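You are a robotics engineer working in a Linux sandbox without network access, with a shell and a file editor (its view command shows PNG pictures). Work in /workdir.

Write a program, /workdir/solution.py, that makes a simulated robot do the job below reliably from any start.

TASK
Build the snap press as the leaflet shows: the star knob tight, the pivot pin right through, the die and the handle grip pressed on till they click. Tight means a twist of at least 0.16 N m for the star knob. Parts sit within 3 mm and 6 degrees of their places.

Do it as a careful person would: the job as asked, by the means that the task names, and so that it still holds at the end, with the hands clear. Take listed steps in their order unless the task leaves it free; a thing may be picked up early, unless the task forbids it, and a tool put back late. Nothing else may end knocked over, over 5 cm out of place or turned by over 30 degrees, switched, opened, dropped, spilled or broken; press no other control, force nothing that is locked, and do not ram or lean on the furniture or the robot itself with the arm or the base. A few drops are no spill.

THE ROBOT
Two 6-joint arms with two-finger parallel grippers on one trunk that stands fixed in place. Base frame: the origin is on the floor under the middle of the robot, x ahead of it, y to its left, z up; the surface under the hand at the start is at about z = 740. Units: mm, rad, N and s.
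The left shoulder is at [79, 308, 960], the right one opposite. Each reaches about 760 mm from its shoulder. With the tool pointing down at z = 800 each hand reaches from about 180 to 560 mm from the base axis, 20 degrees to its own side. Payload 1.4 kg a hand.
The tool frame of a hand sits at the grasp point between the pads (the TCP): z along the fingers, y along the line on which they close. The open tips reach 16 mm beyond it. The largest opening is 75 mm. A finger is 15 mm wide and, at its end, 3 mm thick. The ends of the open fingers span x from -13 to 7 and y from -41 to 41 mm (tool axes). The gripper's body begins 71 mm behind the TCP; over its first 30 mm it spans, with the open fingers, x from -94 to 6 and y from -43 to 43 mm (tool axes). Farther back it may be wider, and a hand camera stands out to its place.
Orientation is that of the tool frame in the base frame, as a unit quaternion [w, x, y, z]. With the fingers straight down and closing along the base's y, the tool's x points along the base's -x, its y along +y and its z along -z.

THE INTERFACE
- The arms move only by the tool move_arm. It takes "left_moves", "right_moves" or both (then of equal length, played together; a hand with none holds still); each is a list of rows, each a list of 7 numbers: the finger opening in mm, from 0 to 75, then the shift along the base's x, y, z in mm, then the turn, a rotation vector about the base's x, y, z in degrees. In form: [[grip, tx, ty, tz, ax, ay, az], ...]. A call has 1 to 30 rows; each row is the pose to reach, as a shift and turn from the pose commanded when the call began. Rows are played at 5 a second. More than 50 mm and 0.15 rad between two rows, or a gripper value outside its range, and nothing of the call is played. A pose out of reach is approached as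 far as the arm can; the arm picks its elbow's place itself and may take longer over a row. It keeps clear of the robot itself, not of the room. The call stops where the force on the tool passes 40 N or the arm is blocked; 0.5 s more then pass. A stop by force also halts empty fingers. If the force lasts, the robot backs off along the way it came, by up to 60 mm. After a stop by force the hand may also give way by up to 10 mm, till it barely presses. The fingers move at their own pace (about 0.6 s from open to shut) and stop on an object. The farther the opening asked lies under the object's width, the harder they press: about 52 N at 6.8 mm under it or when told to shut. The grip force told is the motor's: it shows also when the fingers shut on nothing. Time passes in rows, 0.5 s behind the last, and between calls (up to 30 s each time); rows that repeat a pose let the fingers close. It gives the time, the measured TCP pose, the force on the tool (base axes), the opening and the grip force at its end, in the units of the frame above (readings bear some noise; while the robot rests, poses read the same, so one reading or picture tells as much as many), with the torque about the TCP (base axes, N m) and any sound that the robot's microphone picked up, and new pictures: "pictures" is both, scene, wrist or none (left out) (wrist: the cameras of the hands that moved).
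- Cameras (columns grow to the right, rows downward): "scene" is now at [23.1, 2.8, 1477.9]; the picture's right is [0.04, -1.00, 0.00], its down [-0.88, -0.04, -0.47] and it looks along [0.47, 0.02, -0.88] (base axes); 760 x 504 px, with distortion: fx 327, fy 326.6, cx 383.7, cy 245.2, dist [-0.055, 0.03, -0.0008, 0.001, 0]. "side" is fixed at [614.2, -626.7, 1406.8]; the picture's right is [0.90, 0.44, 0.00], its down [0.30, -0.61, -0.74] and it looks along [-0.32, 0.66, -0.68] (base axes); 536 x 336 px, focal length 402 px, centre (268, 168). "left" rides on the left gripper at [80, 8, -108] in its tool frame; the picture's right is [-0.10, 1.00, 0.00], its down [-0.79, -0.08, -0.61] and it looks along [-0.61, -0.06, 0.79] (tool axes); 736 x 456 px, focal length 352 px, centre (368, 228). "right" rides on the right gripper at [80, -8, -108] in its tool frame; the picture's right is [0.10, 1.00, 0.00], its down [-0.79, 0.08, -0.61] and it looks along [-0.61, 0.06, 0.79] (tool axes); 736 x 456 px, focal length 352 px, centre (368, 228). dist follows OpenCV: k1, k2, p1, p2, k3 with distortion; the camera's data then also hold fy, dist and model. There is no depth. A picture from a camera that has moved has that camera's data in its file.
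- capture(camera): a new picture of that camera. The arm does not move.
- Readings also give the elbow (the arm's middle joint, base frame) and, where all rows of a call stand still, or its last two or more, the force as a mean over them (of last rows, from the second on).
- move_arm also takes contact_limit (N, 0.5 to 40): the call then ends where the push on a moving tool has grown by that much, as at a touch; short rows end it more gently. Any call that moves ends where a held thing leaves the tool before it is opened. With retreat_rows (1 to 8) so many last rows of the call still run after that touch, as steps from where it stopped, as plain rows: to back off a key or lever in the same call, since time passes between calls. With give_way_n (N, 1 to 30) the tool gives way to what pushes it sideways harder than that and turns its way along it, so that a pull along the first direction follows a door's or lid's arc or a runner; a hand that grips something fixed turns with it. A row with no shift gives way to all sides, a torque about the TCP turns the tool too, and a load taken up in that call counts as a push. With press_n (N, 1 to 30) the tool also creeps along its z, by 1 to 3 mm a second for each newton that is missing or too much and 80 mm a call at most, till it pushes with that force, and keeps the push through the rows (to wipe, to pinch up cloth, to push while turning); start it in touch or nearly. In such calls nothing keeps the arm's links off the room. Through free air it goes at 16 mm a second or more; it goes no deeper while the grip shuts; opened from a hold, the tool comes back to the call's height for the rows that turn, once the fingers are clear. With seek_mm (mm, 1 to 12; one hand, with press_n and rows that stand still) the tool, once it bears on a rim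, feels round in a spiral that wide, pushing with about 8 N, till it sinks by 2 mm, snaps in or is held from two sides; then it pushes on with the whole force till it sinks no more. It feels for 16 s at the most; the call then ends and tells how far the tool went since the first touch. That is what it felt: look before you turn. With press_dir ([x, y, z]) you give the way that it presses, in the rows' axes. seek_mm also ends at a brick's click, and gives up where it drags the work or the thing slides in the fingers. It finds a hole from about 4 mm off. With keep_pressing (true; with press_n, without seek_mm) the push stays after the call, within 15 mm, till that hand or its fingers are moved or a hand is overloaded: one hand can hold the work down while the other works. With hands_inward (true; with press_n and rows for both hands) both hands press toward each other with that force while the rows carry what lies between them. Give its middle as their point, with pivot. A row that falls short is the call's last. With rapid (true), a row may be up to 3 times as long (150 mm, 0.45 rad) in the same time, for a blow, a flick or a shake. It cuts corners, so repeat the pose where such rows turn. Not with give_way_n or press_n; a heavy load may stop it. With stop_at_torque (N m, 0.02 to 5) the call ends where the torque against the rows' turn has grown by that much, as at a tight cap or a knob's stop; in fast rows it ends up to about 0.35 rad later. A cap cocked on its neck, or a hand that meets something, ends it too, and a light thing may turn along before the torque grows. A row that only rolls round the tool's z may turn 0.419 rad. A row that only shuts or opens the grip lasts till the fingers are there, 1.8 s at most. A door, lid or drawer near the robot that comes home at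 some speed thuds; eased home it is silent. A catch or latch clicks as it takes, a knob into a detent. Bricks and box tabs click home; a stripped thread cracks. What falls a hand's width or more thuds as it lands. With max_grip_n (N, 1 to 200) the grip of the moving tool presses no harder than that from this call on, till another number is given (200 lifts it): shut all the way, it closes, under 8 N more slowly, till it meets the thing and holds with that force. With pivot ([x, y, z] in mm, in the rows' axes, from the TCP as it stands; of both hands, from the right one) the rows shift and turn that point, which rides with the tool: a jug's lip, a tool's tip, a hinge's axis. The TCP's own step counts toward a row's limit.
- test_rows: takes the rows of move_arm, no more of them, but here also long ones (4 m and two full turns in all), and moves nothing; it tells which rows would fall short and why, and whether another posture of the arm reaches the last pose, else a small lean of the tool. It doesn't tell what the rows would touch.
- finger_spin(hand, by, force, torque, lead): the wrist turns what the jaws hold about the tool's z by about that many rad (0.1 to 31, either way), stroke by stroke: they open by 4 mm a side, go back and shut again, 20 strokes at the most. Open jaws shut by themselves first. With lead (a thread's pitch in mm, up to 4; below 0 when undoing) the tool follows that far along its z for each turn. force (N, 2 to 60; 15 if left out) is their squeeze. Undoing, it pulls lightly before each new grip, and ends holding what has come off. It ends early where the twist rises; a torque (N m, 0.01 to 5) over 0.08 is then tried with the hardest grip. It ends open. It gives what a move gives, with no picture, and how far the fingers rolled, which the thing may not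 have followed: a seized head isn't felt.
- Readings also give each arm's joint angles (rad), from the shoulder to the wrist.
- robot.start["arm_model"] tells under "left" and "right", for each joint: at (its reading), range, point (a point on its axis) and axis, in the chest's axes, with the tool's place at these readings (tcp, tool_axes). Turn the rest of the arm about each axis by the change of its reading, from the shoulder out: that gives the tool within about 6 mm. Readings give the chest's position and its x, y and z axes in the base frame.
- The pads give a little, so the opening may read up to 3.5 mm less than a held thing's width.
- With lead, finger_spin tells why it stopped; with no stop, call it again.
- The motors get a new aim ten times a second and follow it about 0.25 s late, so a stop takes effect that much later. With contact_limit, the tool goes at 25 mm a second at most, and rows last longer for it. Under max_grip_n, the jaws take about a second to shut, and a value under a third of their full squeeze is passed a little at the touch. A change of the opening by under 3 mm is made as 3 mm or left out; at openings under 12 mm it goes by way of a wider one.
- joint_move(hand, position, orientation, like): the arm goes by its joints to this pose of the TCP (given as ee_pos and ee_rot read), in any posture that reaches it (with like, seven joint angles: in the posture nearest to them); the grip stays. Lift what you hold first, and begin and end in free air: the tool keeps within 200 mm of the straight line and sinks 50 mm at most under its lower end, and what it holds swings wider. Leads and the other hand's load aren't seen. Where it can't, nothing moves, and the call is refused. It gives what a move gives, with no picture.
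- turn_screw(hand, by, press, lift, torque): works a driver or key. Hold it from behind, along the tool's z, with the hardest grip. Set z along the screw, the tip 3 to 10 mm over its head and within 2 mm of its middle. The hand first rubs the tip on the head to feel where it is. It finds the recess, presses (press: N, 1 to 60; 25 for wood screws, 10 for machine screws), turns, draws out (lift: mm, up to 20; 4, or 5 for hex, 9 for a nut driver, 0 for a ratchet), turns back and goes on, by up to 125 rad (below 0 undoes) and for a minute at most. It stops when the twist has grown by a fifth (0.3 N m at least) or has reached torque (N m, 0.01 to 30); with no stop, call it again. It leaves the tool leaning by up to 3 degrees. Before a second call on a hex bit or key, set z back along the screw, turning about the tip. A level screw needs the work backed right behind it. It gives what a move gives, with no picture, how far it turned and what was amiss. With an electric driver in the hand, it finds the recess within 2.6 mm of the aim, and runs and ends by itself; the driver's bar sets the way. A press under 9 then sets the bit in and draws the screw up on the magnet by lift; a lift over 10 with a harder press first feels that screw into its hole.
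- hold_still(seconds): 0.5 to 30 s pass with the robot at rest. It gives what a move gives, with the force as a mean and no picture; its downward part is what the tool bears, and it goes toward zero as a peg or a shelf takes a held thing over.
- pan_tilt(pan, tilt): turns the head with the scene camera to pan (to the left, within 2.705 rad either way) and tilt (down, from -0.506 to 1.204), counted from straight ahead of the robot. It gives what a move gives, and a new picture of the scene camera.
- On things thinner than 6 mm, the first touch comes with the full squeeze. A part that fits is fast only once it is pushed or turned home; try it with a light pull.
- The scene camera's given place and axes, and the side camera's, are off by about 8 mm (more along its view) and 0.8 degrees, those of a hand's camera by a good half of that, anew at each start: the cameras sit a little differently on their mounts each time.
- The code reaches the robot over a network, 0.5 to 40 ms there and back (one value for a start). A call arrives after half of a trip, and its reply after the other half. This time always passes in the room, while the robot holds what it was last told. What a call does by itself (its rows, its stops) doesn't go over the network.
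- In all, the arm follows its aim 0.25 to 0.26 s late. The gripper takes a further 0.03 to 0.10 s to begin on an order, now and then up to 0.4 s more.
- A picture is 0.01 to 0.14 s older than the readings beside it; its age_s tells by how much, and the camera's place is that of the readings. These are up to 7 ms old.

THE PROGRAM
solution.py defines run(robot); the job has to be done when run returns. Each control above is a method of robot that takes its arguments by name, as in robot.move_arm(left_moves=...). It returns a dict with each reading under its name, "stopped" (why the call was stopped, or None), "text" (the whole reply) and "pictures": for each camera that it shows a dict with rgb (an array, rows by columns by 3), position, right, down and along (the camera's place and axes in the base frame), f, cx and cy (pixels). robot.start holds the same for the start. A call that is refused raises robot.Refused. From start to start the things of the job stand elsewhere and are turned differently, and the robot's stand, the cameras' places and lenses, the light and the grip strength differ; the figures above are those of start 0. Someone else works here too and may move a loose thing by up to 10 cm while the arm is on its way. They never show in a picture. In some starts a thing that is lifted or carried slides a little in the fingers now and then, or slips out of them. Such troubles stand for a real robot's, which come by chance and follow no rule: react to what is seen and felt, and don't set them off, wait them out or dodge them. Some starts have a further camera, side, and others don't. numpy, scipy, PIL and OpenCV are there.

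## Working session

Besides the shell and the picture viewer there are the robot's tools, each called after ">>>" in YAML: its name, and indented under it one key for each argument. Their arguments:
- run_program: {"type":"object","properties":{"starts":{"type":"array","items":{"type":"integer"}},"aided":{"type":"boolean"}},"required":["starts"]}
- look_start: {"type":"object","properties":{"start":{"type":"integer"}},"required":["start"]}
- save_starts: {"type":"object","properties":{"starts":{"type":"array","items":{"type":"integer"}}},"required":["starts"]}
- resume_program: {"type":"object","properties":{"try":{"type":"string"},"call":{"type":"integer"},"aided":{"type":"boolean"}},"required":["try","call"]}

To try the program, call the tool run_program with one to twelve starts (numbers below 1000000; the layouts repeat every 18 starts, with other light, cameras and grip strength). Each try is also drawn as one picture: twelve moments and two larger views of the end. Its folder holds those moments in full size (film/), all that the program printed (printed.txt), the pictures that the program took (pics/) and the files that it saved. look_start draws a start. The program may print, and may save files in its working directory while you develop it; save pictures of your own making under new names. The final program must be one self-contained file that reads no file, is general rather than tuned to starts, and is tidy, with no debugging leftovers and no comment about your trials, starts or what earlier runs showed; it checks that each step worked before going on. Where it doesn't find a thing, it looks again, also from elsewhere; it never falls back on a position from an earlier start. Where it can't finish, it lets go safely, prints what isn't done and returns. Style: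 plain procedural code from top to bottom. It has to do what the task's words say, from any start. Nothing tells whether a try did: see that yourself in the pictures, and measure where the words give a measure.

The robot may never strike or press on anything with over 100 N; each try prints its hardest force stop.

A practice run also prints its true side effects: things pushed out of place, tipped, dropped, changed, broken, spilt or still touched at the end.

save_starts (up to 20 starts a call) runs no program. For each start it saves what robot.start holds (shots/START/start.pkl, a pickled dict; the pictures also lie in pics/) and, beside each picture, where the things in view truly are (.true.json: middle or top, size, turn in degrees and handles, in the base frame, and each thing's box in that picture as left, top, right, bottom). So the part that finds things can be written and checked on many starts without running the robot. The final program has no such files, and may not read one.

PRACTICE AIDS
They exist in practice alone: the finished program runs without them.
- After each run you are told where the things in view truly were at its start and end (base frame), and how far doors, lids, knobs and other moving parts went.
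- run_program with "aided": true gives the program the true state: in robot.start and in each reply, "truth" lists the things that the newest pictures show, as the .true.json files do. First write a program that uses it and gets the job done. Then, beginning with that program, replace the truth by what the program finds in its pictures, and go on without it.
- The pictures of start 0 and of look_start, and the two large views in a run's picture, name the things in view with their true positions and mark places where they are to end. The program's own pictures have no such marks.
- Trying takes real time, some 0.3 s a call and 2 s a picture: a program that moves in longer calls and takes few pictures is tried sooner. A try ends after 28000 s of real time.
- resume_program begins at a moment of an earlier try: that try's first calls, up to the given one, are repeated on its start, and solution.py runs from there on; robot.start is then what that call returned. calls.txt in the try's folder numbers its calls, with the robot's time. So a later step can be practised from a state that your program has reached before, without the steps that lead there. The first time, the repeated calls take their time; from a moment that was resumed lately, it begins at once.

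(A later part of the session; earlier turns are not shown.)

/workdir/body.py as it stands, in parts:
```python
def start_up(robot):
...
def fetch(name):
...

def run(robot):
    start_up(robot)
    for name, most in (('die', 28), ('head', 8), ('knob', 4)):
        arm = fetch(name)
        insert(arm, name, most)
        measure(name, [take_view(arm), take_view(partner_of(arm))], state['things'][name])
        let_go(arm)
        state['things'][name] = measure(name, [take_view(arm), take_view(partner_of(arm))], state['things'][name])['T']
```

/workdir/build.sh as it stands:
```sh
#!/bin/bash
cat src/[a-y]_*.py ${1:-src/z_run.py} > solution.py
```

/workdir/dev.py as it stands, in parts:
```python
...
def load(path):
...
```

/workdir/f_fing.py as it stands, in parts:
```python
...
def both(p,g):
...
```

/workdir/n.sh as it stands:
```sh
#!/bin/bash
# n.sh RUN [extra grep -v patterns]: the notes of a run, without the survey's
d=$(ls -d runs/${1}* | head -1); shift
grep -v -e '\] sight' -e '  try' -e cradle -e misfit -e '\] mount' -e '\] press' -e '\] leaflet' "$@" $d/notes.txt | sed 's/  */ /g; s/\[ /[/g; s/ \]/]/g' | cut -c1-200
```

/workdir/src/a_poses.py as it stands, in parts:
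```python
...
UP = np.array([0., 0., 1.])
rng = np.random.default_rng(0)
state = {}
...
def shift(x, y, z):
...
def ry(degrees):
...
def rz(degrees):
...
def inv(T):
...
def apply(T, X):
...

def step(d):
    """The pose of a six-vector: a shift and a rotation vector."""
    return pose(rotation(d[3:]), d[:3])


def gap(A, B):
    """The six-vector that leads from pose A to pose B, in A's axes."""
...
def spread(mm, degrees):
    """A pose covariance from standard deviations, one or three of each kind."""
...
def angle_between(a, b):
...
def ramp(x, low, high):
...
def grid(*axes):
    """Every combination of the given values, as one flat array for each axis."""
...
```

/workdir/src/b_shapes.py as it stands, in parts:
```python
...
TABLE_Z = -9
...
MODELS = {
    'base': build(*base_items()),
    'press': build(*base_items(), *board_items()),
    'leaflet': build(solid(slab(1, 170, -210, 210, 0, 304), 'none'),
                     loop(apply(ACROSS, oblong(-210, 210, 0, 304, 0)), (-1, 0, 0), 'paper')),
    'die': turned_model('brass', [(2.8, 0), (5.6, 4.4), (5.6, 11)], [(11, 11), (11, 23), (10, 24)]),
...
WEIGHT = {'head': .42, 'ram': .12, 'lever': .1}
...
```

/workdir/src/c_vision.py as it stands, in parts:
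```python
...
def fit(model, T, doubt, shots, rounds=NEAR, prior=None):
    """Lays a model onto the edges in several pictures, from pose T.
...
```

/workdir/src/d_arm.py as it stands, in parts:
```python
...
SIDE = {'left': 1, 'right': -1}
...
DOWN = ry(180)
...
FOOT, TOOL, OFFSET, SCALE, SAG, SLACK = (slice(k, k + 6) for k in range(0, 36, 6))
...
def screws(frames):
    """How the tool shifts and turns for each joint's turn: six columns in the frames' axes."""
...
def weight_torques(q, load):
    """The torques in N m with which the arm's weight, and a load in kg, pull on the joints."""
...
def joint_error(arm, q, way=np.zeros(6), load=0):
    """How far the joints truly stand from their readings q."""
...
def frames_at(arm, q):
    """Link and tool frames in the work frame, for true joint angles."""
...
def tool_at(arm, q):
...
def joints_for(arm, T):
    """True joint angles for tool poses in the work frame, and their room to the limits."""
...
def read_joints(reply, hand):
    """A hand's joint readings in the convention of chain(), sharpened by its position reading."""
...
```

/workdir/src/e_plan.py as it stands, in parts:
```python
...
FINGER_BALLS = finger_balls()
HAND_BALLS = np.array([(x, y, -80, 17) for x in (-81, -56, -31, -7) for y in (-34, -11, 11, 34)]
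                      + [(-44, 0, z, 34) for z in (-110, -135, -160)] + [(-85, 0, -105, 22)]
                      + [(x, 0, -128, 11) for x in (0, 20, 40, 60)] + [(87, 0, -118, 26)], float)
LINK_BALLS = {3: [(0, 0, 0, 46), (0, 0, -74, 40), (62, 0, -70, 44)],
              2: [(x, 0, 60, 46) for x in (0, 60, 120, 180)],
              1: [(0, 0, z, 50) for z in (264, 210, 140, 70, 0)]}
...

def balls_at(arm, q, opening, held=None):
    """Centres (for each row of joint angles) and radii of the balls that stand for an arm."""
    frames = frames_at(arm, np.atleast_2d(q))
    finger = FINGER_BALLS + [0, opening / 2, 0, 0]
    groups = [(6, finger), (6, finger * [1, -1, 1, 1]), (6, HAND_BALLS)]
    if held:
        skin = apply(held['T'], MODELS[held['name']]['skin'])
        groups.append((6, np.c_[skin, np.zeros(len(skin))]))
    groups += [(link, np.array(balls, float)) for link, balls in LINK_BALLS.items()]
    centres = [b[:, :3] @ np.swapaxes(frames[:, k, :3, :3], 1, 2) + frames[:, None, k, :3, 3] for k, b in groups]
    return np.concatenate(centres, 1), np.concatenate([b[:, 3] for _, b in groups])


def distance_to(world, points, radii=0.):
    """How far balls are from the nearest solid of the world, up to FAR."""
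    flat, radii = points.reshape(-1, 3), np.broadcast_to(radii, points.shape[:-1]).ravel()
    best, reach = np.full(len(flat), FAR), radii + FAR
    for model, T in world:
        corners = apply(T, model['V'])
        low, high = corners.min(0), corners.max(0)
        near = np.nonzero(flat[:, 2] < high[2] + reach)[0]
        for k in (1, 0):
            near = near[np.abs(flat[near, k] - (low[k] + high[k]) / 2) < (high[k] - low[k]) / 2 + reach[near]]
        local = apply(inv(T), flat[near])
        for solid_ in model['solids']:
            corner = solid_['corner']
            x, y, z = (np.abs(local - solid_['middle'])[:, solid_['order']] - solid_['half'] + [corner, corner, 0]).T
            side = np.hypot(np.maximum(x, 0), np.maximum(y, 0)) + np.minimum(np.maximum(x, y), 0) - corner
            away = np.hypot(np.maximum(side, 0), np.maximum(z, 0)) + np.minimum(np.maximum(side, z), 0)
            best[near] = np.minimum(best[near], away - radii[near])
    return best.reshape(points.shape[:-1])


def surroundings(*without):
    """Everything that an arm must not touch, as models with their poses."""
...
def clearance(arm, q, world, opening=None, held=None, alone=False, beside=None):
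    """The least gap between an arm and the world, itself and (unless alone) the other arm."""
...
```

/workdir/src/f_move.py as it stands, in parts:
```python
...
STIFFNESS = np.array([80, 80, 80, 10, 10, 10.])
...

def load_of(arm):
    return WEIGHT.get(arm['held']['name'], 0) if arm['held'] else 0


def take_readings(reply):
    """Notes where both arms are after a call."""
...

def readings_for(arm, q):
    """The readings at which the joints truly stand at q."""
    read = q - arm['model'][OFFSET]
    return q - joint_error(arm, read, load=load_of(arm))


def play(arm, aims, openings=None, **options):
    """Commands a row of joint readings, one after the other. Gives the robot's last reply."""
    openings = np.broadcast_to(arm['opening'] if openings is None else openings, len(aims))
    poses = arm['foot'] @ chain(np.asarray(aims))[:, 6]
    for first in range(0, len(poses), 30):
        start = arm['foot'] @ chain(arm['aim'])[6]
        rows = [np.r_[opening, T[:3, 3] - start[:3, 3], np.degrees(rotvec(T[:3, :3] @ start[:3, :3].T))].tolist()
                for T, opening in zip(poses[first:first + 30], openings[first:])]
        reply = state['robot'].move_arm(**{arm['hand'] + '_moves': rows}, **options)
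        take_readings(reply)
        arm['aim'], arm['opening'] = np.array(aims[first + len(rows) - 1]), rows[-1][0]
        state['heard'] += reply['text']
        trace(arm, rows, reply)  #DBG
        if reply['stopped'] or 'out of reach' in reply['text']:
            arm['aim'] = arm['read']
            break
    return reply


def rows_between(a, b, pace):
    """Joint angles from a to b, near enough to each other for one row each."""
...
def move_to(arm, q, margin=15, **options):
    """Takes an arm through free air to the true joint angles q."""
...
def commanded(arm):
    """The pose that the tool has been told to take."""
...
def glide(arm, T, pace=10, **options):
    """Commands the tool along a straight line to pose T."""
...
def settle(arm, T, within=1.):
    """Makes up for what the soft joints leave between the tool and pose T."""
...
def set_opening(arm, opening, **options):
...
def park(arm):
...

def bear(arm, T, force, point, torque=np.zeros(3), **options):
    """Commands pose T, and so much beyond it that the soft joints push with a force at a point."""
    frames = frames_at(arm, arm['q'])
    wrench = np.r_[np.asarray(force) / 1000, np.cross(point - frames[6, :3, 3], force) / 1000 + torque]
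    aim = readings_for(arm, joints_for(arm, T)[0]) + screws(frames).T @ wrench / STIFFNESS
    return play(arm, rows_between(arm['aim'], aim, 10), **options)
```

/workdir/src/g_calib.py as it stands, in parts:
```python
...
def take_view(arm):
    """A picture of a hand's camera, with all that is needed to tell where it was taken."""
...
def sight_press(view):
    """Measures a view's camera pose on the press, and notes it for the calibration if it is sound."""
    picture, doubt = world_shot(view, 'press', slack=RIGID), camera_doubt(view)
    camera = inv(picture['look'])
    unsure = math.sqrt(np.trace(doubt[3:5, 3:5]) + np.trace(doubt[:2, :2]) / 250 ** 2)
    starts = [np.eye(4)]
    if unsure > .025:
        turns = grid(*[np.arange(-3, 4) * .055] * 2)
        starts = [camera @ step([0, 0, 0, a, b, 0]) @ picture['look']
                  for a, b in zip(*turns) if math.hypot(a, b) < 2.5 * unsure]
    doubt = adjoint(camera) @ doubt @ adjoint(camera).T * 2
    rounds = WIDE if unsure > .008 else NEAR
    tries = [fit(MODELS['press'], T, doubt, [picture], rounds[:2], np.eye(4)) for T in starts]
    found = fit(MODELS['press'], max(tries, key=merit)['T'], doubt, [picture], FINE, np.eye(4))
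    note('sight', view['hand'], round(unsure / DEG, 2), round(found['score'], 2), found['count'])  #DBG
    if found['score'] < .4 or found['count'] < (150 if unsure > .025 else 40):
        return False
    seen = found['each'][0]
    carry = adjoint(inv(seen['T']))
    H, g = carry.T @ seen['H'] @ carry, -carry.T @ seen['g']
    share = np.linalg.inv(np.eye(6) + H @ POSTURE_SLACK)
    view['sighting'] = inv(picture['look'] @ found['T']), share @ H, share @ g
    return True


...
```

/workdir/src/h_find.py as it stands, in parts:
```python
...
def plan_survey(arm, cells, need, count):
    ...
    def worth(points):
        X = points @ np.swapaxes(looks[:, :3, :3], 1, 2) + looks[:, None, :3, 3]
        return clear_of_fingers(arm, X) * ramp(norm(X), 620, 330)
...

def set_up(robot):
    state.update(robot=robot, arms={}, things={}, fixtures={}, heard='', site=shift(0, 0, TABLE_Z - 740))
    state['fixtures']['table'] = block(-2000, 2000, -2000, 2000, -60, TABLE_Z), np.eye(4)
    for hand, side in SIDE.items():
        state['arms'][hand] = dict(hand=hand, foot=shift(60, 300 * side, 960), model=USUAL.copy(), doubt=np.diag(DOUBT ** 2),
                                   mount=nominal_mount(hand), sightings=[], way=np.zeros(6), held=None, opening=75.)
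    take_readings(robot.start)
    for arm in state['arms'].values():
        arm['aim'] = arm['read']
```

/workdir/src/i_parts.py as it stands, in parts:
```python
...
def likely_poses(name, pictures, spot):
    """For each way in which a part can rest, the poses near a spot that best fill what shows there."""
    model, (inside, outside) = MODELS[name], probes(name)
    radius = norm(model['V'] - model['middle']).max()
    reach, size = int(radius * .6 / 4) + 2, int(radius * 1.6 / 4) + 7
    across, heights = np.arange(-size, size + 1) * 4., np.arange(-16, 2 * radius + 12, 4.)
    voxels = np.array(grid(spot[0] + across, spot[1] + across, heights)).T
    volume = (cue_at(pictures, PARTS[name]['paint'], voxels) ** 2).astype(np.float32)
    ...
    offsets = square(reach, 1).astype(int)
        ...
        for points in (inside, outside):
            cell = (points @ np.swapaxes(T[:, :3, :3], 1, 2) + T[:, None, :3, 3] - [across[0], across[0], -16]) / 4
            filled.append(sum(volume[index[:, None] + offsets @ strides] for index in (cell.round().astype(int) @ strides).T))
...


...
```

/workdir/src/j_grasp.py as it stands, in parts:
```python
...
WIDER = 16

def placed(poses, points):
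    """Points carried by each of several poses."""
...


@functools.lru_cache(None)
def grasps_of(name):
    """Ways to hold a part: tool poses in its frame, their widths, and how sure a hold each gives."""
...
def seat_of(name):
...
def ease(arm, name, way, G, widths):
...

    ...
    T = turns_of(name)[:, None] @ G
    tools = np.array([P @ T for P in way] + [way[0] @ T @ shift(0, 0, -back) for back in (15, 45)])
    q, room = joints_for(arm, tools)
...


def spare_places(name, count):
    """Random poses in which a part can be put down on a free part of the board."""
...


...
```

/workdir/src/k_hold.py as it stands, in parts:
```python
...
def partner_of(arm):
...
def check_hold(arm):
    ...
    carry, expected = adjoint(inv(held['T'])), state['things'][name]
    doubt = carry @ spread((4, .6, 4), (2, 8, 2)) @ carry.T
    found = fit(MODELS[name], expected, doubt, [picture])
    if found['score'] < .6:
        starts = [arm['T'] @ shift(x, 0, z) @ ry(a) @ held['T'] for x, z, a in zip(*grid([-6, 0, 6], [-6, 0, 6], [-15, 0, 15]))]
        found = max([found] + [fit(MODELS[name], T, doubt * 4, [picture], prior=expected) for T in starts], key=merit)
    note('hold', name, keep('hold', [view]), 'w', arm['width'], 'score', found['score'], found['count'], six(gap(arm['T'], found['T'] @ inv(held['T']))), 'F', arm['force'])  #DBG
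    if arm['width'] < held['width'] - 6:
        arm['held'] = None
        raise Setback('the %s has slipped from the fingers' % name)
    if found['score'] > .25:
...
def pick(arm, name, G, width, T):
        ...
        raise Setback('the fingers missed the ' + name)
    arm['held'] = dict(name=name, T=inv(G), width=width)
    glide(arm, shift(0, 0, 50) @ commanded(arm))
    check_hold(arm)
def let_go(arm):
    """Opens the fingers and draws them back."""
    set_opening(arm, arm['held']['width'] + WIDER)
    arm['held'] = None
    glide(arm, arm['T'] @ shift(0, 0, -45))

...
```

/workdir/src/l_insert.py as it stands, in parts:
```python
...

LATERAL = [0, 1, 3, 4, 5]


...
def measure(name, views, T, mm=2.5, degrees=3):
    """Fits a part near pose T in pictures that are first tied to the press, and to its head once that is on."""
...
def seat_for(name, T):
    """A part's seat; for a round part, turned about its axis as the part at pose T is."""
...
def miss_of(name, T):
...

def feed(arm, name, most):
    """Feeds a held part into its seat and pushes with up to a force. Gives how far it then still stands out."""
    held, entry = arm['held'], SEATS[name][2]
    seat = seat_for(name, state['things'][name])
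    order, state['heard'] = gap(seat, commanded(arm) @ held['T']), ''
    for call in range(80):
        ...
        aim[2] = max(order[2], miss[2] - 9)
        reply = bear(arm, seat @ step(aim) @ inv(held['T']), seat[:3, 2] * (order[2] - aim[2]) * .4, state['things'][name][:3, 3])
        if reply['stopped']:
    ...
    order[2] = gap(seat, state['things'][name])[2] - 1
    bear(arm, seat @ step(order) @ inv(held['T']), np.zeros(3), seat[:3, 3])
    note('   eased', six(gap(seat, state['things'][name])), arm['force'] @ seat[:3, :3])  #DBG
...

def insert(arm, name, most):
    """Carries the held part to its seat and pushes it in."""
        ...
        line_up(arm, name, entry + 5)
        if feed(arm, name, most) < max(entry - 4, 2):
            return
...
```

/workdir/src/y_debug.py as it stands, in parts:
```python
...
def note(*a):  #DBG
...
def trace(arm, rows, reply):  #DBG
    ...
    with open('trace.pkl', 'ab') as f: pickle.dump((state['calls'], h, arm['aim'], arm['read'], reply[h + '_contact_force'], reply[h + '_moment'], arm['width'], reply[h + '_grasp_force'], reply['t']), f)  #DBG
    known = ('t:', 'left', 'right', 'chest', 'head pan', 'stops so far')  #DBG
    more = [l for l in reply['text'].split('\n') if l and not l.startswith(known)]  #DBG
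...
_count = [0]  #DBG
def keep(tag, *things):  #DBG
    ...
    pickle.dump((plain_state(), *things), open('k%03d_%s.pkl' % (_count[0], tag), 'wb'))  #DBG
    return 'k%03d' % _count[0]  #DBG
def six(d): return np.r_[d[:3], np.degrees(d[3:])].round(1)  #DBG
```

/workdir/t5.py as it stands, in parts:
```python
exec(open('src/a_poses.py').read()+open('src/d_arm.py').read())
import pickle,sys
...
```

```bash
cd /workdir && python3 - <<'EOF'
p='src/f_move.py'; s=open(p).read()
s=s.replace("""def load_of(arm):
    return WEIGHT.get(arm['held']['name'], 0) if arm['held'] else 0


""","")
s=s.replace("load_of(arm)","arm['load']")
old=s[s.index("def readings_for("):s.index("def play(")]
new='''def droop(arm, q):
    """How far the soft joints give under the weight of what the hand holds."""
    return (weight_torques(q, arm['load']) - weight_torques(q, 0)) / STIFFNESS


def aim_for(arm, q):
    """What the joints have to be told, to stand truly at q."""
    return q - joint_error(arm, q - arm['model'][OFFSET], load=arm['load']) - droop(arm, q)


'''
s=s.replace(old,new).replace("readings_for(","aim_for(")
s=s.replace("""    return tool_at(arm, arm['aim'] + joint_error(arm, arm['aim'], load=arm['load']))""",
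"""    q = arm['q']
    for _ in range(3):
        q = q + arm['aim'] - aim_for(arm, q)
    return tool_at(arm, q)""")
old=s[s.index("def bear("):]
new='''def bear(arm, poses, force, point, torque=np.zeros(3), **options):
    """Commands poses, and so much beyond them that the soft joints push with a force at a point."""
    aims = [arm['aim']]
    for q in joints_for(arm, np.array(poses))[0]:
        frames = frames_at(arm, q)
        wrench = np.r_[force, np.cross(point - frames[6, :3, 3], force) + 1000 * torque] / 1000
        aims += rows_between(aims[-1], aim_for(arm, q) + screws(frames).T @ wrench / STIFFNESS, 20)
    return play(arm, aims[1:], **options)
'''
s=s.replace(old,new); open(p,'w').write(s)
p='src/g_calib.py'; s=open(p).read(); s=s.replace("load_of(arm)","arm['load']"); open(p,'w').write(s)
p='src/h_find.py'; s=open(p).read(); s=s.replace("held=None, opening=75.)","held=None, load=0, opening=75.)"); open(p,'w').write(s)
p='src/k_hold.py'; s=open(p).read()
s=s.replace("""    arm['held'] = dict(name=name, T=inv(G), width=width)
    glide(arm, shift(0, 0, 50) @ commanded(arm))""","""    arm.update(held=dict(name=name, T=inv(G), width=width), load=WEIGHT.get(name, 0))
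    glide(arm, shift(0, 0, 50) @ T)""")
s=s.replace("""        arm['held'] = None
        raise""","""        arm.update(held=None, load=0)
        raise""")
s=s.replace("""    set_opening(arm, arm['held']['width'] + WIDER)
    arm['held'] = None
""","""    arm['load'] = 0
    glide(arm, arm['T'])
    width, arm['held'] = arm['held']['width'], None
    set_opening(arm, width + WIDER)
""")
s=s.replace("""    doubt = carry @ spread((4, .6, 4), (2, 8, 2)) @ carry.T
    found = fit(MODELS[name], expected, doubt, [picture])
    if found['score'] < .6:""","""    doubt = carry @ spread((1, .5, 1), 1.5) @ carry.T
    found = fit(MODELS[name], expected, doubt, [picture])
    if found['score'] < .4:
        doubt = carry @ spread((6, .6, 6), (2, 15, 2)) @ carry.T""")
s=s.replace("T, doubt * 4, [picture]","T, doubt, [picture]")
open(p,'w').write(s)
p='src/l_insert.py'; s=open(p).read()
s=s.replace("bear(arm, seat @ step(aim) @ inv(held['T']),","bear(arm, [seat @ step(aim) @ inv(held['T'])],").replace("bear(arm, seat @ step(order) @ inv(held['T']),","bear(arm, [seat @ step(order) @ inv(held['T'])],")
s+='''

def push_home(name, most):
    """Pushes a part along its axis with closed fingertips on its end, with up to a force."""
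    seat, n = seat_of(name), 3000
    length, out = MODELS[name]['V'][:, 2].max(), miss_of(name, state['things'][name])[2]
    turned = rz(rng.uniform(0, 360, n)) @ ry(rng.uniform(0, 50, n)) @ rz(rng.uniform(0, 360, n)) @ DOWN
    tips = turned @ shift(0, 0, -14)
    tips[:, 2, 3] += length - placed(tips, FINGERTIPS)[..., 2].min(1) + length
    tips[:, :2, 3] -= placed(tips, FINGERTIPS)[np.arange(n), placed(tips, FINGERTIPS)[..., 2].argmin(1), :2] * .7
    options = []
    for arm in state['arms'].values():
        q, room = joints_for(arm, np.array([seat @ shift(0, 0, z) @ tips for z in (0, out + 25)]))
        k = np.nonzero(room.min(0) > .1)[0][:600]
        gaps = clearance(arm, q[:, k].reshape(-1, 6), surroundings(name), 0, alone=True).reshape(2, -1).min(0)
        score = (gaps > 3) * ramp(gaps, -5, 10) * ramp(room.min(0)[k], -.1, .4) * tips[k, 2, 2] ** 2
        options += [(score.max(), arm['hand'], tips[k[score.argmax()]])] if len(k) else []
    score, hand, tip = max(options, key=lambda option: option[0])
    arm = state['arms'][hand]
    note('push', name, hand, score, angle_between(-UP, tip[:3, 2]))  #DBG
    park(partner_of(arm))
    move_to(arm, joints_for(arm, seat @ shift(0, 0, out + 25) @ tip)[0])
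    set_opening(arm, 0)
    glide(arm, seat @ shift(0, 0, out + 6) @ tip)
    settle(arm, seat @ shift(0, 0, out + 6) @ tip)
    feed(arm, seat, tip, out + 2, most, most)
    glide(arm, seat @ shift(0, 0, out + 25) @ tip)
'''
s=s.replace("    tips[:, 2, 3] += length - placed(tips, FINGERTIPS)[..., 2].min(1) + length","    tips[:, 2, 3] += length - placed(tips, FINGERTIPS)[..., 2].min(1)")
s=s.replace("LATERAL = [0, 1, 3, 4, 5]","LATERAL = [0, 1, 3, 4, 5]\nFINGERTIPS = np.array(grid([-5.5, 5], [-2.3, 2.3], [14.5])).T")
old=s[s.index("def feed("):s.index("def insert(")]
new='''def feed(arm, seat, grasp, entry, gently, most):
    """Feeds a part down its seat's axis, with the tool at pose grasp in the part's frame.

    It is pushed gently until it is in by its entry, and then with up to the most force, or till it clicks.
    Gives how far it then still stands out.
    """
    def miss():
        return gap(seat, arm['T'] @ inv(grasp))
    order, state['heard'] = gap(seat, commanded(arm) @ inv(grasp)), ''
    for _ in range(80):
        height = miss()[2]
        lag, inside = height - order[2], height < entry - 3
        note('   feed', six(miss()), 'lag', lag, 'f', max(lag - 6, 0) * .4, 'F', arm['force'] @ seat[:3, :3], 'w', arm['width'])  #DBG
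        if 'click' in state['heard'] or (lag - 6) * .4 > (most if inside else gently):
            break
        if not inside and lag < 6:
            order[LATERAL] -= .6 * miss()[LATERAL]
        order[2] -= 5 if inside or lag > 6 else 2
        aim = order.copy()
        aim[2] = max(order[2], height - 9)
        if bear(arm, [seat @ step(aim) @ grasp], seat[:3, 2] * (order[2] - aim[2]) * .4, apply(seat, UP * height))['stopped']:
            break
    for _ in range(2):
        order[2] = miss()[2] - 1
        glide(arm, seat @ step(order) @ grasp, 20)
    note('   eased', six(miss()), arm['force'] @ seat[:3, :3])  #DBG
    return miss()[2]


'''
s=s.replace(old,new)
s=s.replace("        if feed(arm, name, most) < max(entry - 4, 2):","        seat = seat_for(name, state['things'][name])\n        if feed(arm, seat, inv(arm['held']['T']), entry, min(most, 5), most) < max(entry - 4, 2) or name == 'knob':")
open(p,'w').write(s)
p='src/y_debug.py'; s=open(p).read()
s=s.replace("""    known = ('t:', 'left', 'right', 'chest', 'head pan', 'stops so far')  #DBG""","""    known = ('t:', 'chest', 'head pan', 'stops so far') + tuple(a + b for a in SIDE for b in ('_ee_', '_contact', '_mean', '_moment', '_grip', '_grasp', '_joint', '_elbow', ' joints allow'))  #DBG""")
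s=s.replace("""    return 'k%03d' % _count[0]  #DBG""","""    return 'k%03d@%d' % (_count[0], state.get('all', 0))  #DBG""")
s+='''class Counting:  #DBG
    def __init__(self, robot): self.robot, self.start = robot, robot.start  #DBG
    def __getattr__(self, name):  #DBG
        if name == 'Refused': return self.robot.Refused  #DBG
        state['all'] = state.get('all', 0) + 1  #DBG
        return getattr(self.robot, name)  #DBG
def restore(robot, run, k):  #DBG
    import glob  #DBG
    state.update(pickle.load(open(glob.glob('/workdir/runs/%s*/k%03d_*.pkl' % (run, k))[0], 'rb'))[0]); state['robot'] = Counting(robot); _count[0] = k  #DBG
    note('restored', state['all'], [a['read'] - read_joints(robot.start, h) for h, a in state['arms'].items() if h + '_ee_pos' in robot.start])  #DBG
'''
open(p,'w').write(s)
p='body.py'; s=open(p).read()
s=s.replace("    set_up(robot)","    set_up(Counting(robot))")
s=s[:s.index("def run(")]+'''def both(arm):
    return [take_view(arm), take_view(partner_of(arm))]

def run(robot):
    start_up(robot)
    for name, most in (('die', 28), ('head', 6), ('knob', 3)):
        arm = fetch(name)
        insert(arm, name, most)
        clicked = 'click' in state['heard']
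        T = measure(name, both(arm), state['things'][name])['T']
        if name == 'knob':
            break
        let_go(arm)
        state['things'][name] = measure(name, both(arm), T)['T']
        if name == 'die' and not clicked:
            push_home(name, 28)
'''
open(p,'w').write(s)
EOF
./build.sh body.py
```

```text
(no output)
```

>>> run_program:
  starts: [22]

```text
start 22: the program crashed; ended at 255 s after 202 calls; force stops 0; side effects: press die is still touched; picture: runs/017_start22/film.png
truly, at the start (base frame, mm): press head middle [572.0, -143.0, 792.0], turned -99.0 degrees; return spring middle [303.0, 2.0, 759.0], turned -112.0 degrees; press ram middle [519.0, 298.0, 794.0], turned -19.0 degrees; press lever middle [430.0, -237.0, 769.0], turned 71.0 degrees; pivot pin middle [350.0, -280.0, 767.0], turned -90.0 degrees; lower die middle [362.0, 314.0, 761.0], turned -107.0 degrees; star knob middle [381.0, -223.0, 760.0], turned -46.0 degrees; handle grip middle [435.0, 220.0, 766.0], turned 177.0 degrees; snap press work board middle [435.0, 0.0, 759.0], turned -90.0 degrees; snap press base middle [485.0, 3.0, 814.0], turned -90.0 degrees
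truly, at the end (base frame, mm): press head middle [573.0, -143.0, 792.0], turned -99.0 degrees; return spring middle [303.0, 2.0, 759.0], turned -112.0 degrees; press ram middle [519.0, 298.0, 794.0], turned -19.0 degrees; press lever middle [430.0, -237.0, 769.0], turned 71.0 degrees; pivot pin middle [350.0, -280.0, 767.0], turned -90.0 degrees; lower die middle [484.0, 40.0, 789.0], turned -7.0 degrees; star knob middle [381.0, -223.0, 760.0], turned -46.0 degrees; handle grip middle [435.0, 220.0, 766.0], turned 177.0 degrees; snap press base middle [485.0, 2.0, 814.0], turned -90.0 degrees; snap press work board middle [435.0, 0.0, 759.0], turned -90.0 degrees; snap press leaflet middle [760.0, -74.0, 873.0], turned -87.0 degrees
truly, parts that move: pink mailer right inner wall turns from 90 (shut) to 0 (open) degrees: 0 at the start, 0 to 0 on the way, 0 at the end; pink mailer right front ear turns from 90 (shut) to 0 (open) degrees: -0 at the start, -0 to -0 on the way, -0 at the end; pink mailer right wall top turns from 90 (shut) to 0 (open) degrees: 0 at the start, 0 to 0 on the way, 0 at the end; pink mailer right outer wall turns from 90 (shut) to 0 (open) degrees: -0 at the start, -0 to -0 on the way, -0 at the end
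Traceback (most recent call last):
  File "solution.py", line 2010, in run
    insert(arm, name, most)
    ~~~~~~^^^^^^^^^^^^^^^^^
  File "solution.py", line 1907, in insert
    raise Setback('the %s does not go in' % name)
<run_path>.Setback: the die does not go in
```

```bash
cd /workdir && ./n.sh 017 | sed -n 9,75p; python3 vk.py 017 5,7,8,9 die
```

```text
[30 37] plan die left direct score 0.51 start 1.0 goal 0.62 sure 0.82 w 22.0 lean 22.13 best [1. 0.53] [0.97 0.96]
[32 37] last look die k002@60 0.39 41 [0.02 -0.55 -0.07]
[35 37] at grasp [-0.3 0.6 -0.1 -0.3 0. -0.2] [-2.2 -1. 1.3]
[37 38] hold die k003@66 w 20.6 score 0.59 38 [-2.3 -0.4 3.3 -0.1 5.4 0.] F [-0.3 -0.2 -2.2]
[37 38] insert die 0.52
[38 38] hold die k004@68 w 20.6 score 0.61 30 [1.7 0.1 -2.3 -0.1 -6.1 -0.1] F [-1.1 1.1 -0.1]
[40 39] watch [-154.27 -241.48 55.89] own [-126.15 -20.44 108.92] 131
[43 39] anchor left 0.67 399 [-0.1 0.8 0.2 0.1 -0.3 -0.]
[43 39] anchor right 0.58 226 [2.4 -1.2 1.6 0. -0.3 -0.1]
[43 39] measure die k005@76 0.57 [40, 22] [0.57 0.68] by [3.1 0.6 1.3 1.2 -3.3 -0.] seat [2.8 1. 32.3 1.2 -3.6 -0.]
[46 39] anchor left 0.68 363 [-0.2 0.2 0.7 0.1 -0.3 0.]
[46 39] anchor right 0.59 228 [2.4 -1.2 1.5 0. -0.3 -0.1]
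[46 39] measure die k006@81 0.62 [42, 23] [0.71 0.57] by [0. -0.5 -0.4 0. -0.2 -0.1] seat [-0.5 -0.3 30.7 -0.1 -0.1 0.]
[48 39] anchor left 0.65 371 [-0.6 0.4 -0.4 0.2 -0.1 0.1]
[48 39] anchor right 0.59 224 [2.5 -1.2 1.6 0. -0.3 -0.1]
[48 39] measure die k007@85 0.55 [40, 22] [0.56 0.64] by [-0.2 0.2 0.9 -0.2 -0. 0.] seat [0.8 -0.2 17.1 -0.2 -0.1 -0.]
[48 39] feed [0.8 -0.2 17.1 -0.2 -0.1 -0.] lag 1.16 f 0.0 F [3.49 -4.76 -0.2] w 20.6
[49 39] feed [0.4 -0.4 14.7 -0.3 -0.2 -0.] lag 0.77 f 0.0 F [3.35 -2.96 0.5] w 20.6
[50 39] feed [0.5 0.1 13.8 -0.3 -0.1 -0.1] lag 1.92 f 0.0 F [-2.68 2.78 -0.6] w 20.6
[51 39] feed [-0.6 0.9 11.9 -0. 0.2 -0.1] lag 1.97 f 0.0 F [-1.03 1.2 0.4] w 20.6
[52 39] feed [-0.5 0.9 10. 0. 0.2 -0.1] lag 2.08 f 0.0 F [-0.02 0.32 0.6] w 20.6
[53 39] feed [-0.7 0.2 9.6 0.1 0.1 0.2] lag 3.67 f 0.0 F [2.72 -1.45 0.1] w 20.6
[54 39] feed [-0.2 0.6 9.4 0.1 0.2 0.1] lag 5.53 f 0.0 F [-1.12 1.64 4.7] w 20.6
[55 39] feed [-0.3 0.7 9.2 0.3 0.3 0.1] lag 7.3 f 0.52 F [-0.24 0.27 3.3] w 20.6
[56 39] feed [-0.3 0.6 8.7 0.4 0.5 -0.2] lag 11.83 f 2.33 F [2.47 -2. 6.2] w 20.6
[57 39] feed [0.5 0.8 8.1 0.4 0.4 -0.1] lag 16.25 f 4.1 F [3.62 -4.27 5.1] w 20.6
[58 39] feed [0.5 0.6 8. 0.4 0.3 -0.1] lag 21.11 f 6.04 F [1.9 -2.99 6.3] w 20.6
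[60 39] eased [0.2 0.6 9.8 0.4 0.4 -0.] [0.21 -0.37 -0.2]
[62 39] anchor left 0.66 375 [0.3 0.5 0.5 0.1 -0.2 0.1]
[62 39] anchor right 0.58 230 [2.5 -1.4 1.5 0.1 -0.3 -0.1]
[62 39] measure die k008@101 0.55 [42, 23] [0.59 0.58] by [0.7 -0. -0.9 -0.1 -0.3 -0.] seat [1.6 -0.1 15.4 -0.3 -0.6 0.]
[62 39] feed [1.6 -0.1 15.4 -0.3 -0.6 0.] lag -1.61 f 0.0 F [0.41 -0.01 -1.] w 20.6
[63 39] feed [1.1 1. 14.2 -0.2 -0.2 -0.1] lag -0.8 f 0.0 F [3.09 -2.78 1.4] w 20.6
[64 39] feed [0.1 2. 14.2 0.1 0. -0.1] lag 1.22 f 0.0 F [-3.09 4.34 -0.2] w 20.6
[65 39] feed [0.5 -0.5 9.3 0.1 -0. 0.] lag -1.69 f 0.0 F [0.93 -1.18 0.5] w 20.6
[66 39] feed [0.3 -0.3 9.1 0.1 0. -0.] lag 0.04 f 0.0 F [2.16 -1.61 0.9] w 20.6
[67 39] feed [0.5 -0.3 8.5 0. 0. 0.1] lag 1.46 f 0.0 F [1.57 -0.31 0.2] w 20.6
[68 39] feed [0.5 -0.4 8.4 0. 0. 0.1] lag 3.4 f 0.0 F [1.08 -0.6 2.] w 20.6
[69 39] feed [-0.3 0.4 8.3 0.2 0.1 -0.] lag 5.28 f 0.0 F [0.56 -1.39 0.5] w 20.6
[70 39] feed [-1.2 1. 8. 0.1 0.2 -0.1] lag 6.98 f 0.39 F [5.08 -5.8 2.] w 20.6
[71 39] feed [-1.2 1.1 7.7 0. 0. -0.1] lag 11.67 f 2.27 F [4.13 -4.72 3.1] w 20.6
[72 39] feed [-1. 1.2 7.6 0. -0. -0.3] lag 16.53 f 4.21 F [1.02 -0.06 6.8] w 20.6
[73 39] feed [-0.3 1.5 6.9 -0.1 -0.2 -0.2] lag 20.86 f 5.94 F [4.17 -3.79 7.6] w 20.6
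[74 39] feed [-0.5 1. 6.6 -0.1 -0.2 -0.3] lag 25.62 f 7.85 F [3.61 -3.96 9.9] w 20.6
[75 39] feed [-0.2 1. 6.2 -0. -0.2 -0.3] lag 30.21 f 9.68 F [0.55 0.89 13.1] w 20.6
[76 39] feed [0.4 1.4 6. -0.2 -0.4 -0.4] lag 35.02 f 11.61 F [0.86 -1.06 13.2] w 20.6
[77 39] feed [0.1 1.1 5.6 -0.2 -0.4 -0.3] lag 39.53 f 13.41 F [1.21 -1.67 16.2] w 20.6
[78 39] feed [0.6 1.2 5.5 -0.1 -0.4 -0.4] lag 44.46 f 15.38 F [2.16 -0.05 18.3] w 20.6
[79 39] feed [0.9 1. 5.1 -0.2 -0.5 -0.4] lag 49.06 f 17.22 F [1.23 -0.84 19.8] w 20.6
[80 39] feed [1.1 1. 4.5 -0.1 -0.5 -0.4] lag 53.51 f 19.0 F [0.65 -0.69 21.8] w 20.6
[81 39] feed [1.5 0.8 4. -0.2 -0.7 -0.4] lag 57.95 f 20.78 F [3.04 -2.98 22.1] w 20.6
[82 39] feed [2.7 -0.5 2.4 -0.5 -0.9 -0.4] lag 61.37 f 22.15 F [0.83 -1.15 24.6] w 20.6
[83 39] feed [2.9 -0.5 1.9 -0.5 -1. -0.4] lag 65.92 f 23.97 F [2.04 -1.68 26.3] w 20.6
[84 39] feed [4.2 -1.7 -1.4 -0.8 -1.2 -0.5] lag 67.57 f 24.63 F [0.94 -1.91 28.] w 20.6
[85 39] feed [4.7 -2.1 -3.4 -0.9 -1.3 -0.5] lag 70.54 f 25.82 F [0.86 -2.61 29.2] w 20.6
[86 39] feed [4.9 -2.3 -3.9 -1. -1.4 -0.5] lag 75.1 f 27.64 F [3.73 -3.47 30.1] w 20.6
[87 39] feed [5.7 -2.3 -4.2 -0.9 -1.3 -0.5] lag 79.77 f 29.51 F [1.48 -1.43 32.6] w 20.6
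[89 39] eased [-0.8 1.2 10.1 0. 0.1 -0.2] [2.76 -4.04 -0.2]
[95 39] anchor left 0.66 369 [0.2 0.5 0.3 0.1 -0.2 0.1]
[95 39] anchor right 0.58 229 [2.8 -1.5 1.7 0.1 -0.3 -0.1]
[95 39] measure die k009@136 0.55 [41, 22] [0.57 0.62] by [-0. -0. 0.5 0.1 0.6 0.] seat [-0.3 -0.1 17.5 0.1 0.6 -0.]
[95 39] feed [-0.3 -0.1 17.5 0.1 0.6 -0.] lag -4.25 f 0.0 F [1.08 -2.97 -1.3] w 20.6
[96 39] feed [-0.6 0.3 17.9 0.2 0.7 -0.] lag -1.8 f 0.0 F [-0.12 -0.07 0.] w 20.6
[97 39] feed [-0.1 0.3 18.3 0.1 0.5 -0.] lag 0.53 f 0.0 F [0.86 -1.47 0.5] w 20.6
[98 40] feed [-0.6 0.5 15.9 0.2 0. 0.] lag 0.17 f 0.0 F [3.59 -4.05 -0.6] w 20.6
[99 40] feed [-0.8 1. 16. 0.2 0.1 0.] lag 2.24 f 0.0 F [0.6 -0.47 -0.8] w 20.6
[100 40] feed [-0.5 0.4 14.4 0.2 0.1 0.] lag 2.69 f 0.0 F [0.07 -0.12 -0.3] w 20.6
```

View /workdir/v/a.png

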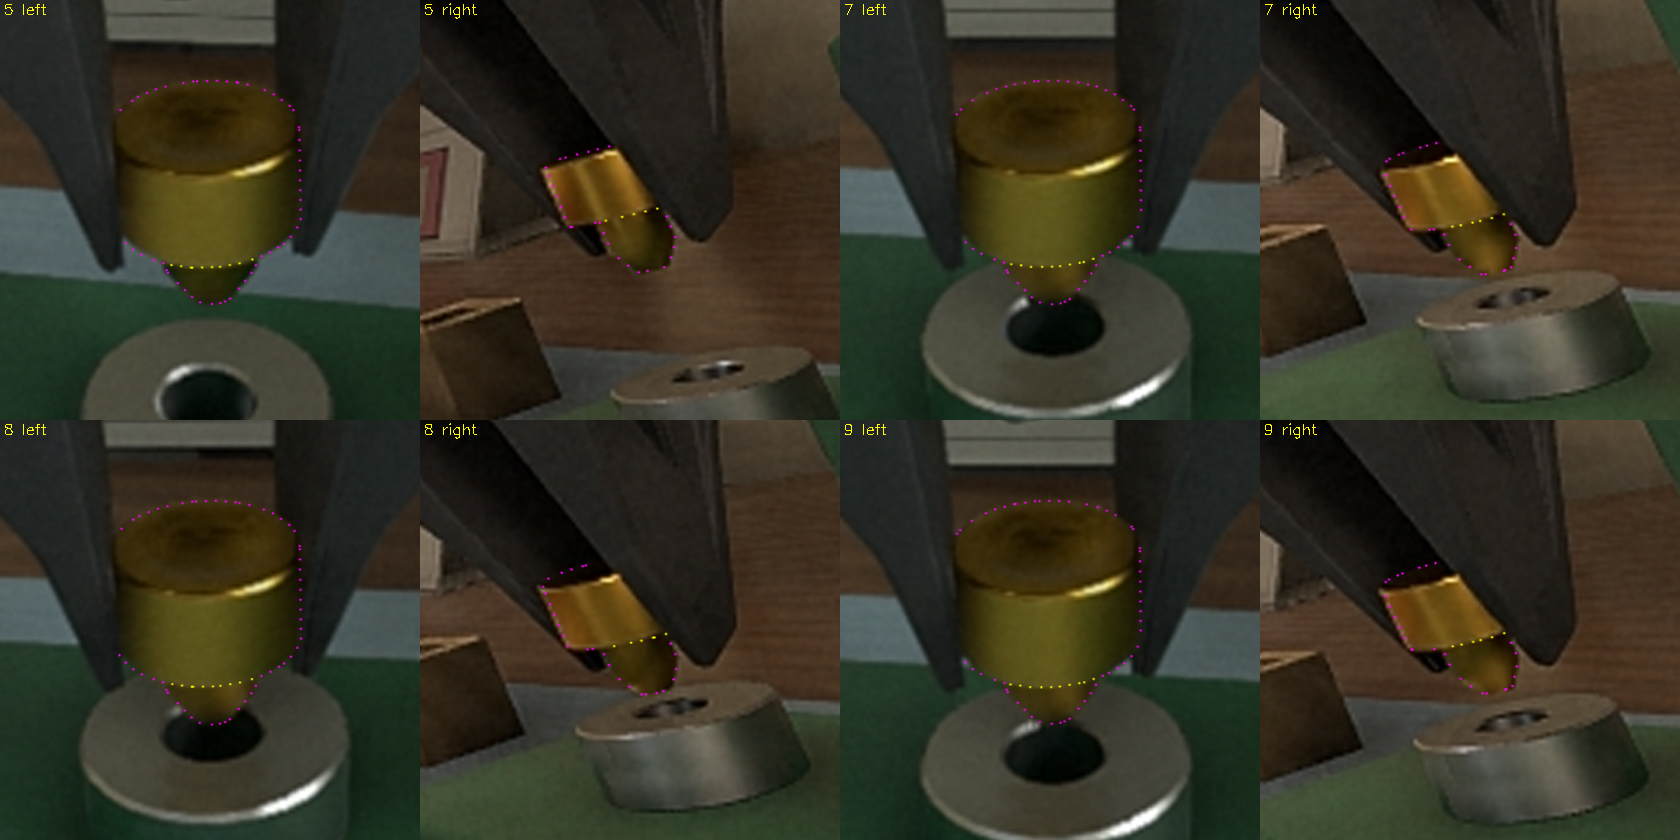

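```bash
cd /workdir && python3 - <<'EOF'
p='src/e_plan.py'; s=open(p).read()
old=s[s.index("def balls_at("):s.index("def distance_to(")]
new='''def balls_at(arm, q, opening, held=None):
    """Centres and radii of the balls that stand for an arm, for rows of joint angles (and of openings)."""
    frames = frames_at(arm, np.atleast_2d(q))
    groups = [(6, FINGER_BALLS), (6, FINGER_BALLS * [1, -1, 1, 1]), (6, HAND_BALLS)]
    if held:
        skin = apply(held['T'], MODELS[held['name']]['skin'])
        groups.append((6, np.c_[skin, np.zeros(len(skin))]))
    groups += [(link, np.array(balls, float)) for link, balls in LINK_BALLS.items()]
    centres = [placed(frames[:, link], balls[:, :3]) for link, balls in groups]
    apart = frames[:, None, 6, :3, 1] * np.reshape(opening, (-1, 1, 1)) / 2
    centres[:2] = centres[0] + apart, centres[1] - apart
    return np.concatenate(centres, 1), np.concatenate([balls[:, 3] for _, balls in groups])


'''
s=s.replace(old,new); open(p,'w').write(s)
p='src/j_grasp.py'; s=open(p).read()
old=s[s.index("def placed("):s.index("@functools.lru_cache(None)\ndef grasps_of")]
s=s.replace(old,'')
a=open('src/a_poses.py').read().replace("def step(d):",old+"def step(d):"); open('src/a_poses.py','w').write(a)
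old=s[s.index("    tools = np.array([P @ T for P in way]"):s.index("def spare_places")]
new='''    tools = np.array([P @ T for P in way] + [way[0] @ T @ shift(0, 0, -back) for back in (0, 15, 45)])
    opened = np.r_[np.zeros(len(way)), [WIDER] * 3][:, None]
    q, room = joints_for(arm, tools)
    room = room.min(0) * (np.ptp(q, axis=0).max(-1) < 1.8)
    lowest = placed(tools[0], HAND_BALLS[-1:, :3])[..., 0, 2] - HAND_BALLS[-1, 3]
    score = (room > .04) * (.25 + .75 * ramp(room, .04, .35)) * (lowest > TABLE_Z) * (tools[0, ..., 2, 2] < .2)
    world, (turns, grasps) = surroundings(name), np.nonzero(score)
    for first in range(0, len(turns), 300):
        i, j = turns[first:first + 300], grasps[first:first + 300]
        gaps = clearance(arm, q[:, i, j].reshape(-1, 6), world, widths[j] + opened, alone=True).reshape(len(tools), -1).min(0)
        score[i, j] *= (gaps > .3) * (.3 + .7 * ramp(gaps, .3, 4))
    return score.max(0), tools[0, score.argmax(0), np.arange(len(G))]


'''
s=s.replace(old,new); open(p,'w').write(s)
p='src/h_find.py'; s=open(p).read()
s=s.replace("X = points @ np.swapaxes(looks[:, :3, :3], 1, 2) + looks[:, None, :3, 3]","X = placed(looks, points)"); open(p,'w').write(s)
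p='src/i_parts.py'; s=open(p).read()
s=s.replace("(points @ np.swapaxes(T[:, :3, :3], 1, 2) + T[:, None, :3, 3] - [","(placed(T, points) - ["); open(p,'w').write(s)
p='body.py'; s=open(p).read()
s=s.replace("    start_up(robot)\n    for","    restore(robot, '017', 1)\n    for"); open(p,'w').write(s)
EOF
./build.sh body.py; python3 -c "
import pickle,glob;print(pickle.load(open(glob.glob('runs/017*/k001*')[0],'rb'))[0]['all'])"; sed -n 55,60p runs/017*/calls.txt
```

```text
57
55 106.2 s move_arm
56 106.2 s capture
57 111.2 s move_arm
58 140.7 s move_arm
59 145.2 s move_arm
60 145.2 s capture
```

>>> resume_program:
  try: "017_start22"
  call: 57

```text
start 22: the program ran to its end; ended at 310 s after 194 calls; force stops 0; side effects: press knob is still touched; picture: runs/018_start22/film.png
truly, at the start (base frame, mm): press head middle [572.0, -143.0, 792.0], turned -99.0 degrees; return spring middle [303.0, 2.0, 759.0], turned -112.0 degrees; press ram middle [519.0, 298.0, 794.0], turned -19.0 degrees; press lever middle [430.0, -237.0, 769.0], turned 71.0 degrees; pivot pin middle [350.0, -280.0, 767.0], turned -90.0 degrees; lower die middle [362.0, 314.0, 761.0], turned -107.0 degrees; star knob middle [381.0, -223.0, 760.0], turned -46.0 degrees; handle grip middle [435.0, 220.0, 766.0], turned 177.0 degrees; snap press work board middle [435.0, 0.0, 759.0], turned -90.0 degrees; snap press base middle [485.0, 3.0, 814.0], turned -90.0 degrees
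truly, at the end (base frame, mm): press head middle [485.0, -10.0, 877.0], turned -90.0 degrees; return spring middle [303.0, 2.0, 759.0], turned -112.0 degrees; press ram middle [519.0, 298.0, 794.0], turned -19.0 degrees; press lever middle [430.0, -237.0, 769.0], turned 77.0 degrees; pivot pin middle [350.0, -280.0, 767.0], turned -90.0 degrees; lower die middle [485.0, 40.0, 779.0], turned -147.0 degrees; star knob middle [485.0, -60.0, 883.0], turned 87.0 degrees; handle grip middle [435.0, 220.0, 766.0], turned 177.0 degrees; snap press base middle [485.0, 3.0, 814.0], turned -90.0 degrees; snap press work board middle [435.0, 0.0, 759.0], turned -90.0 degrees; snap press leaflet middle [760.0, -74.0, 873.0], turned -87.0 degrees
truly, parts that move: pink mailer right inner wall turns from 90 (shut) to 0 (open) degrees: 0 at the start, 0 to 0 on the way, 0 at the end; pink mailer right front ear turns from 90 (shut) to 0 (open) degrees: -0 at the start, -0 to -0 on the way, -0 at the end; pink mailer right outer wall turns from 90 (shut) to 0 (open) degrees: -0 at the start, -0 to -0 on the way, -0 at the end; pink mailer right wall top turns from 90 (shut) to 0 (open) degrees: 0 at the start, 0 to 0 on the way, 0 at the end
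no free way for the right arm
no free way for the left arm
```

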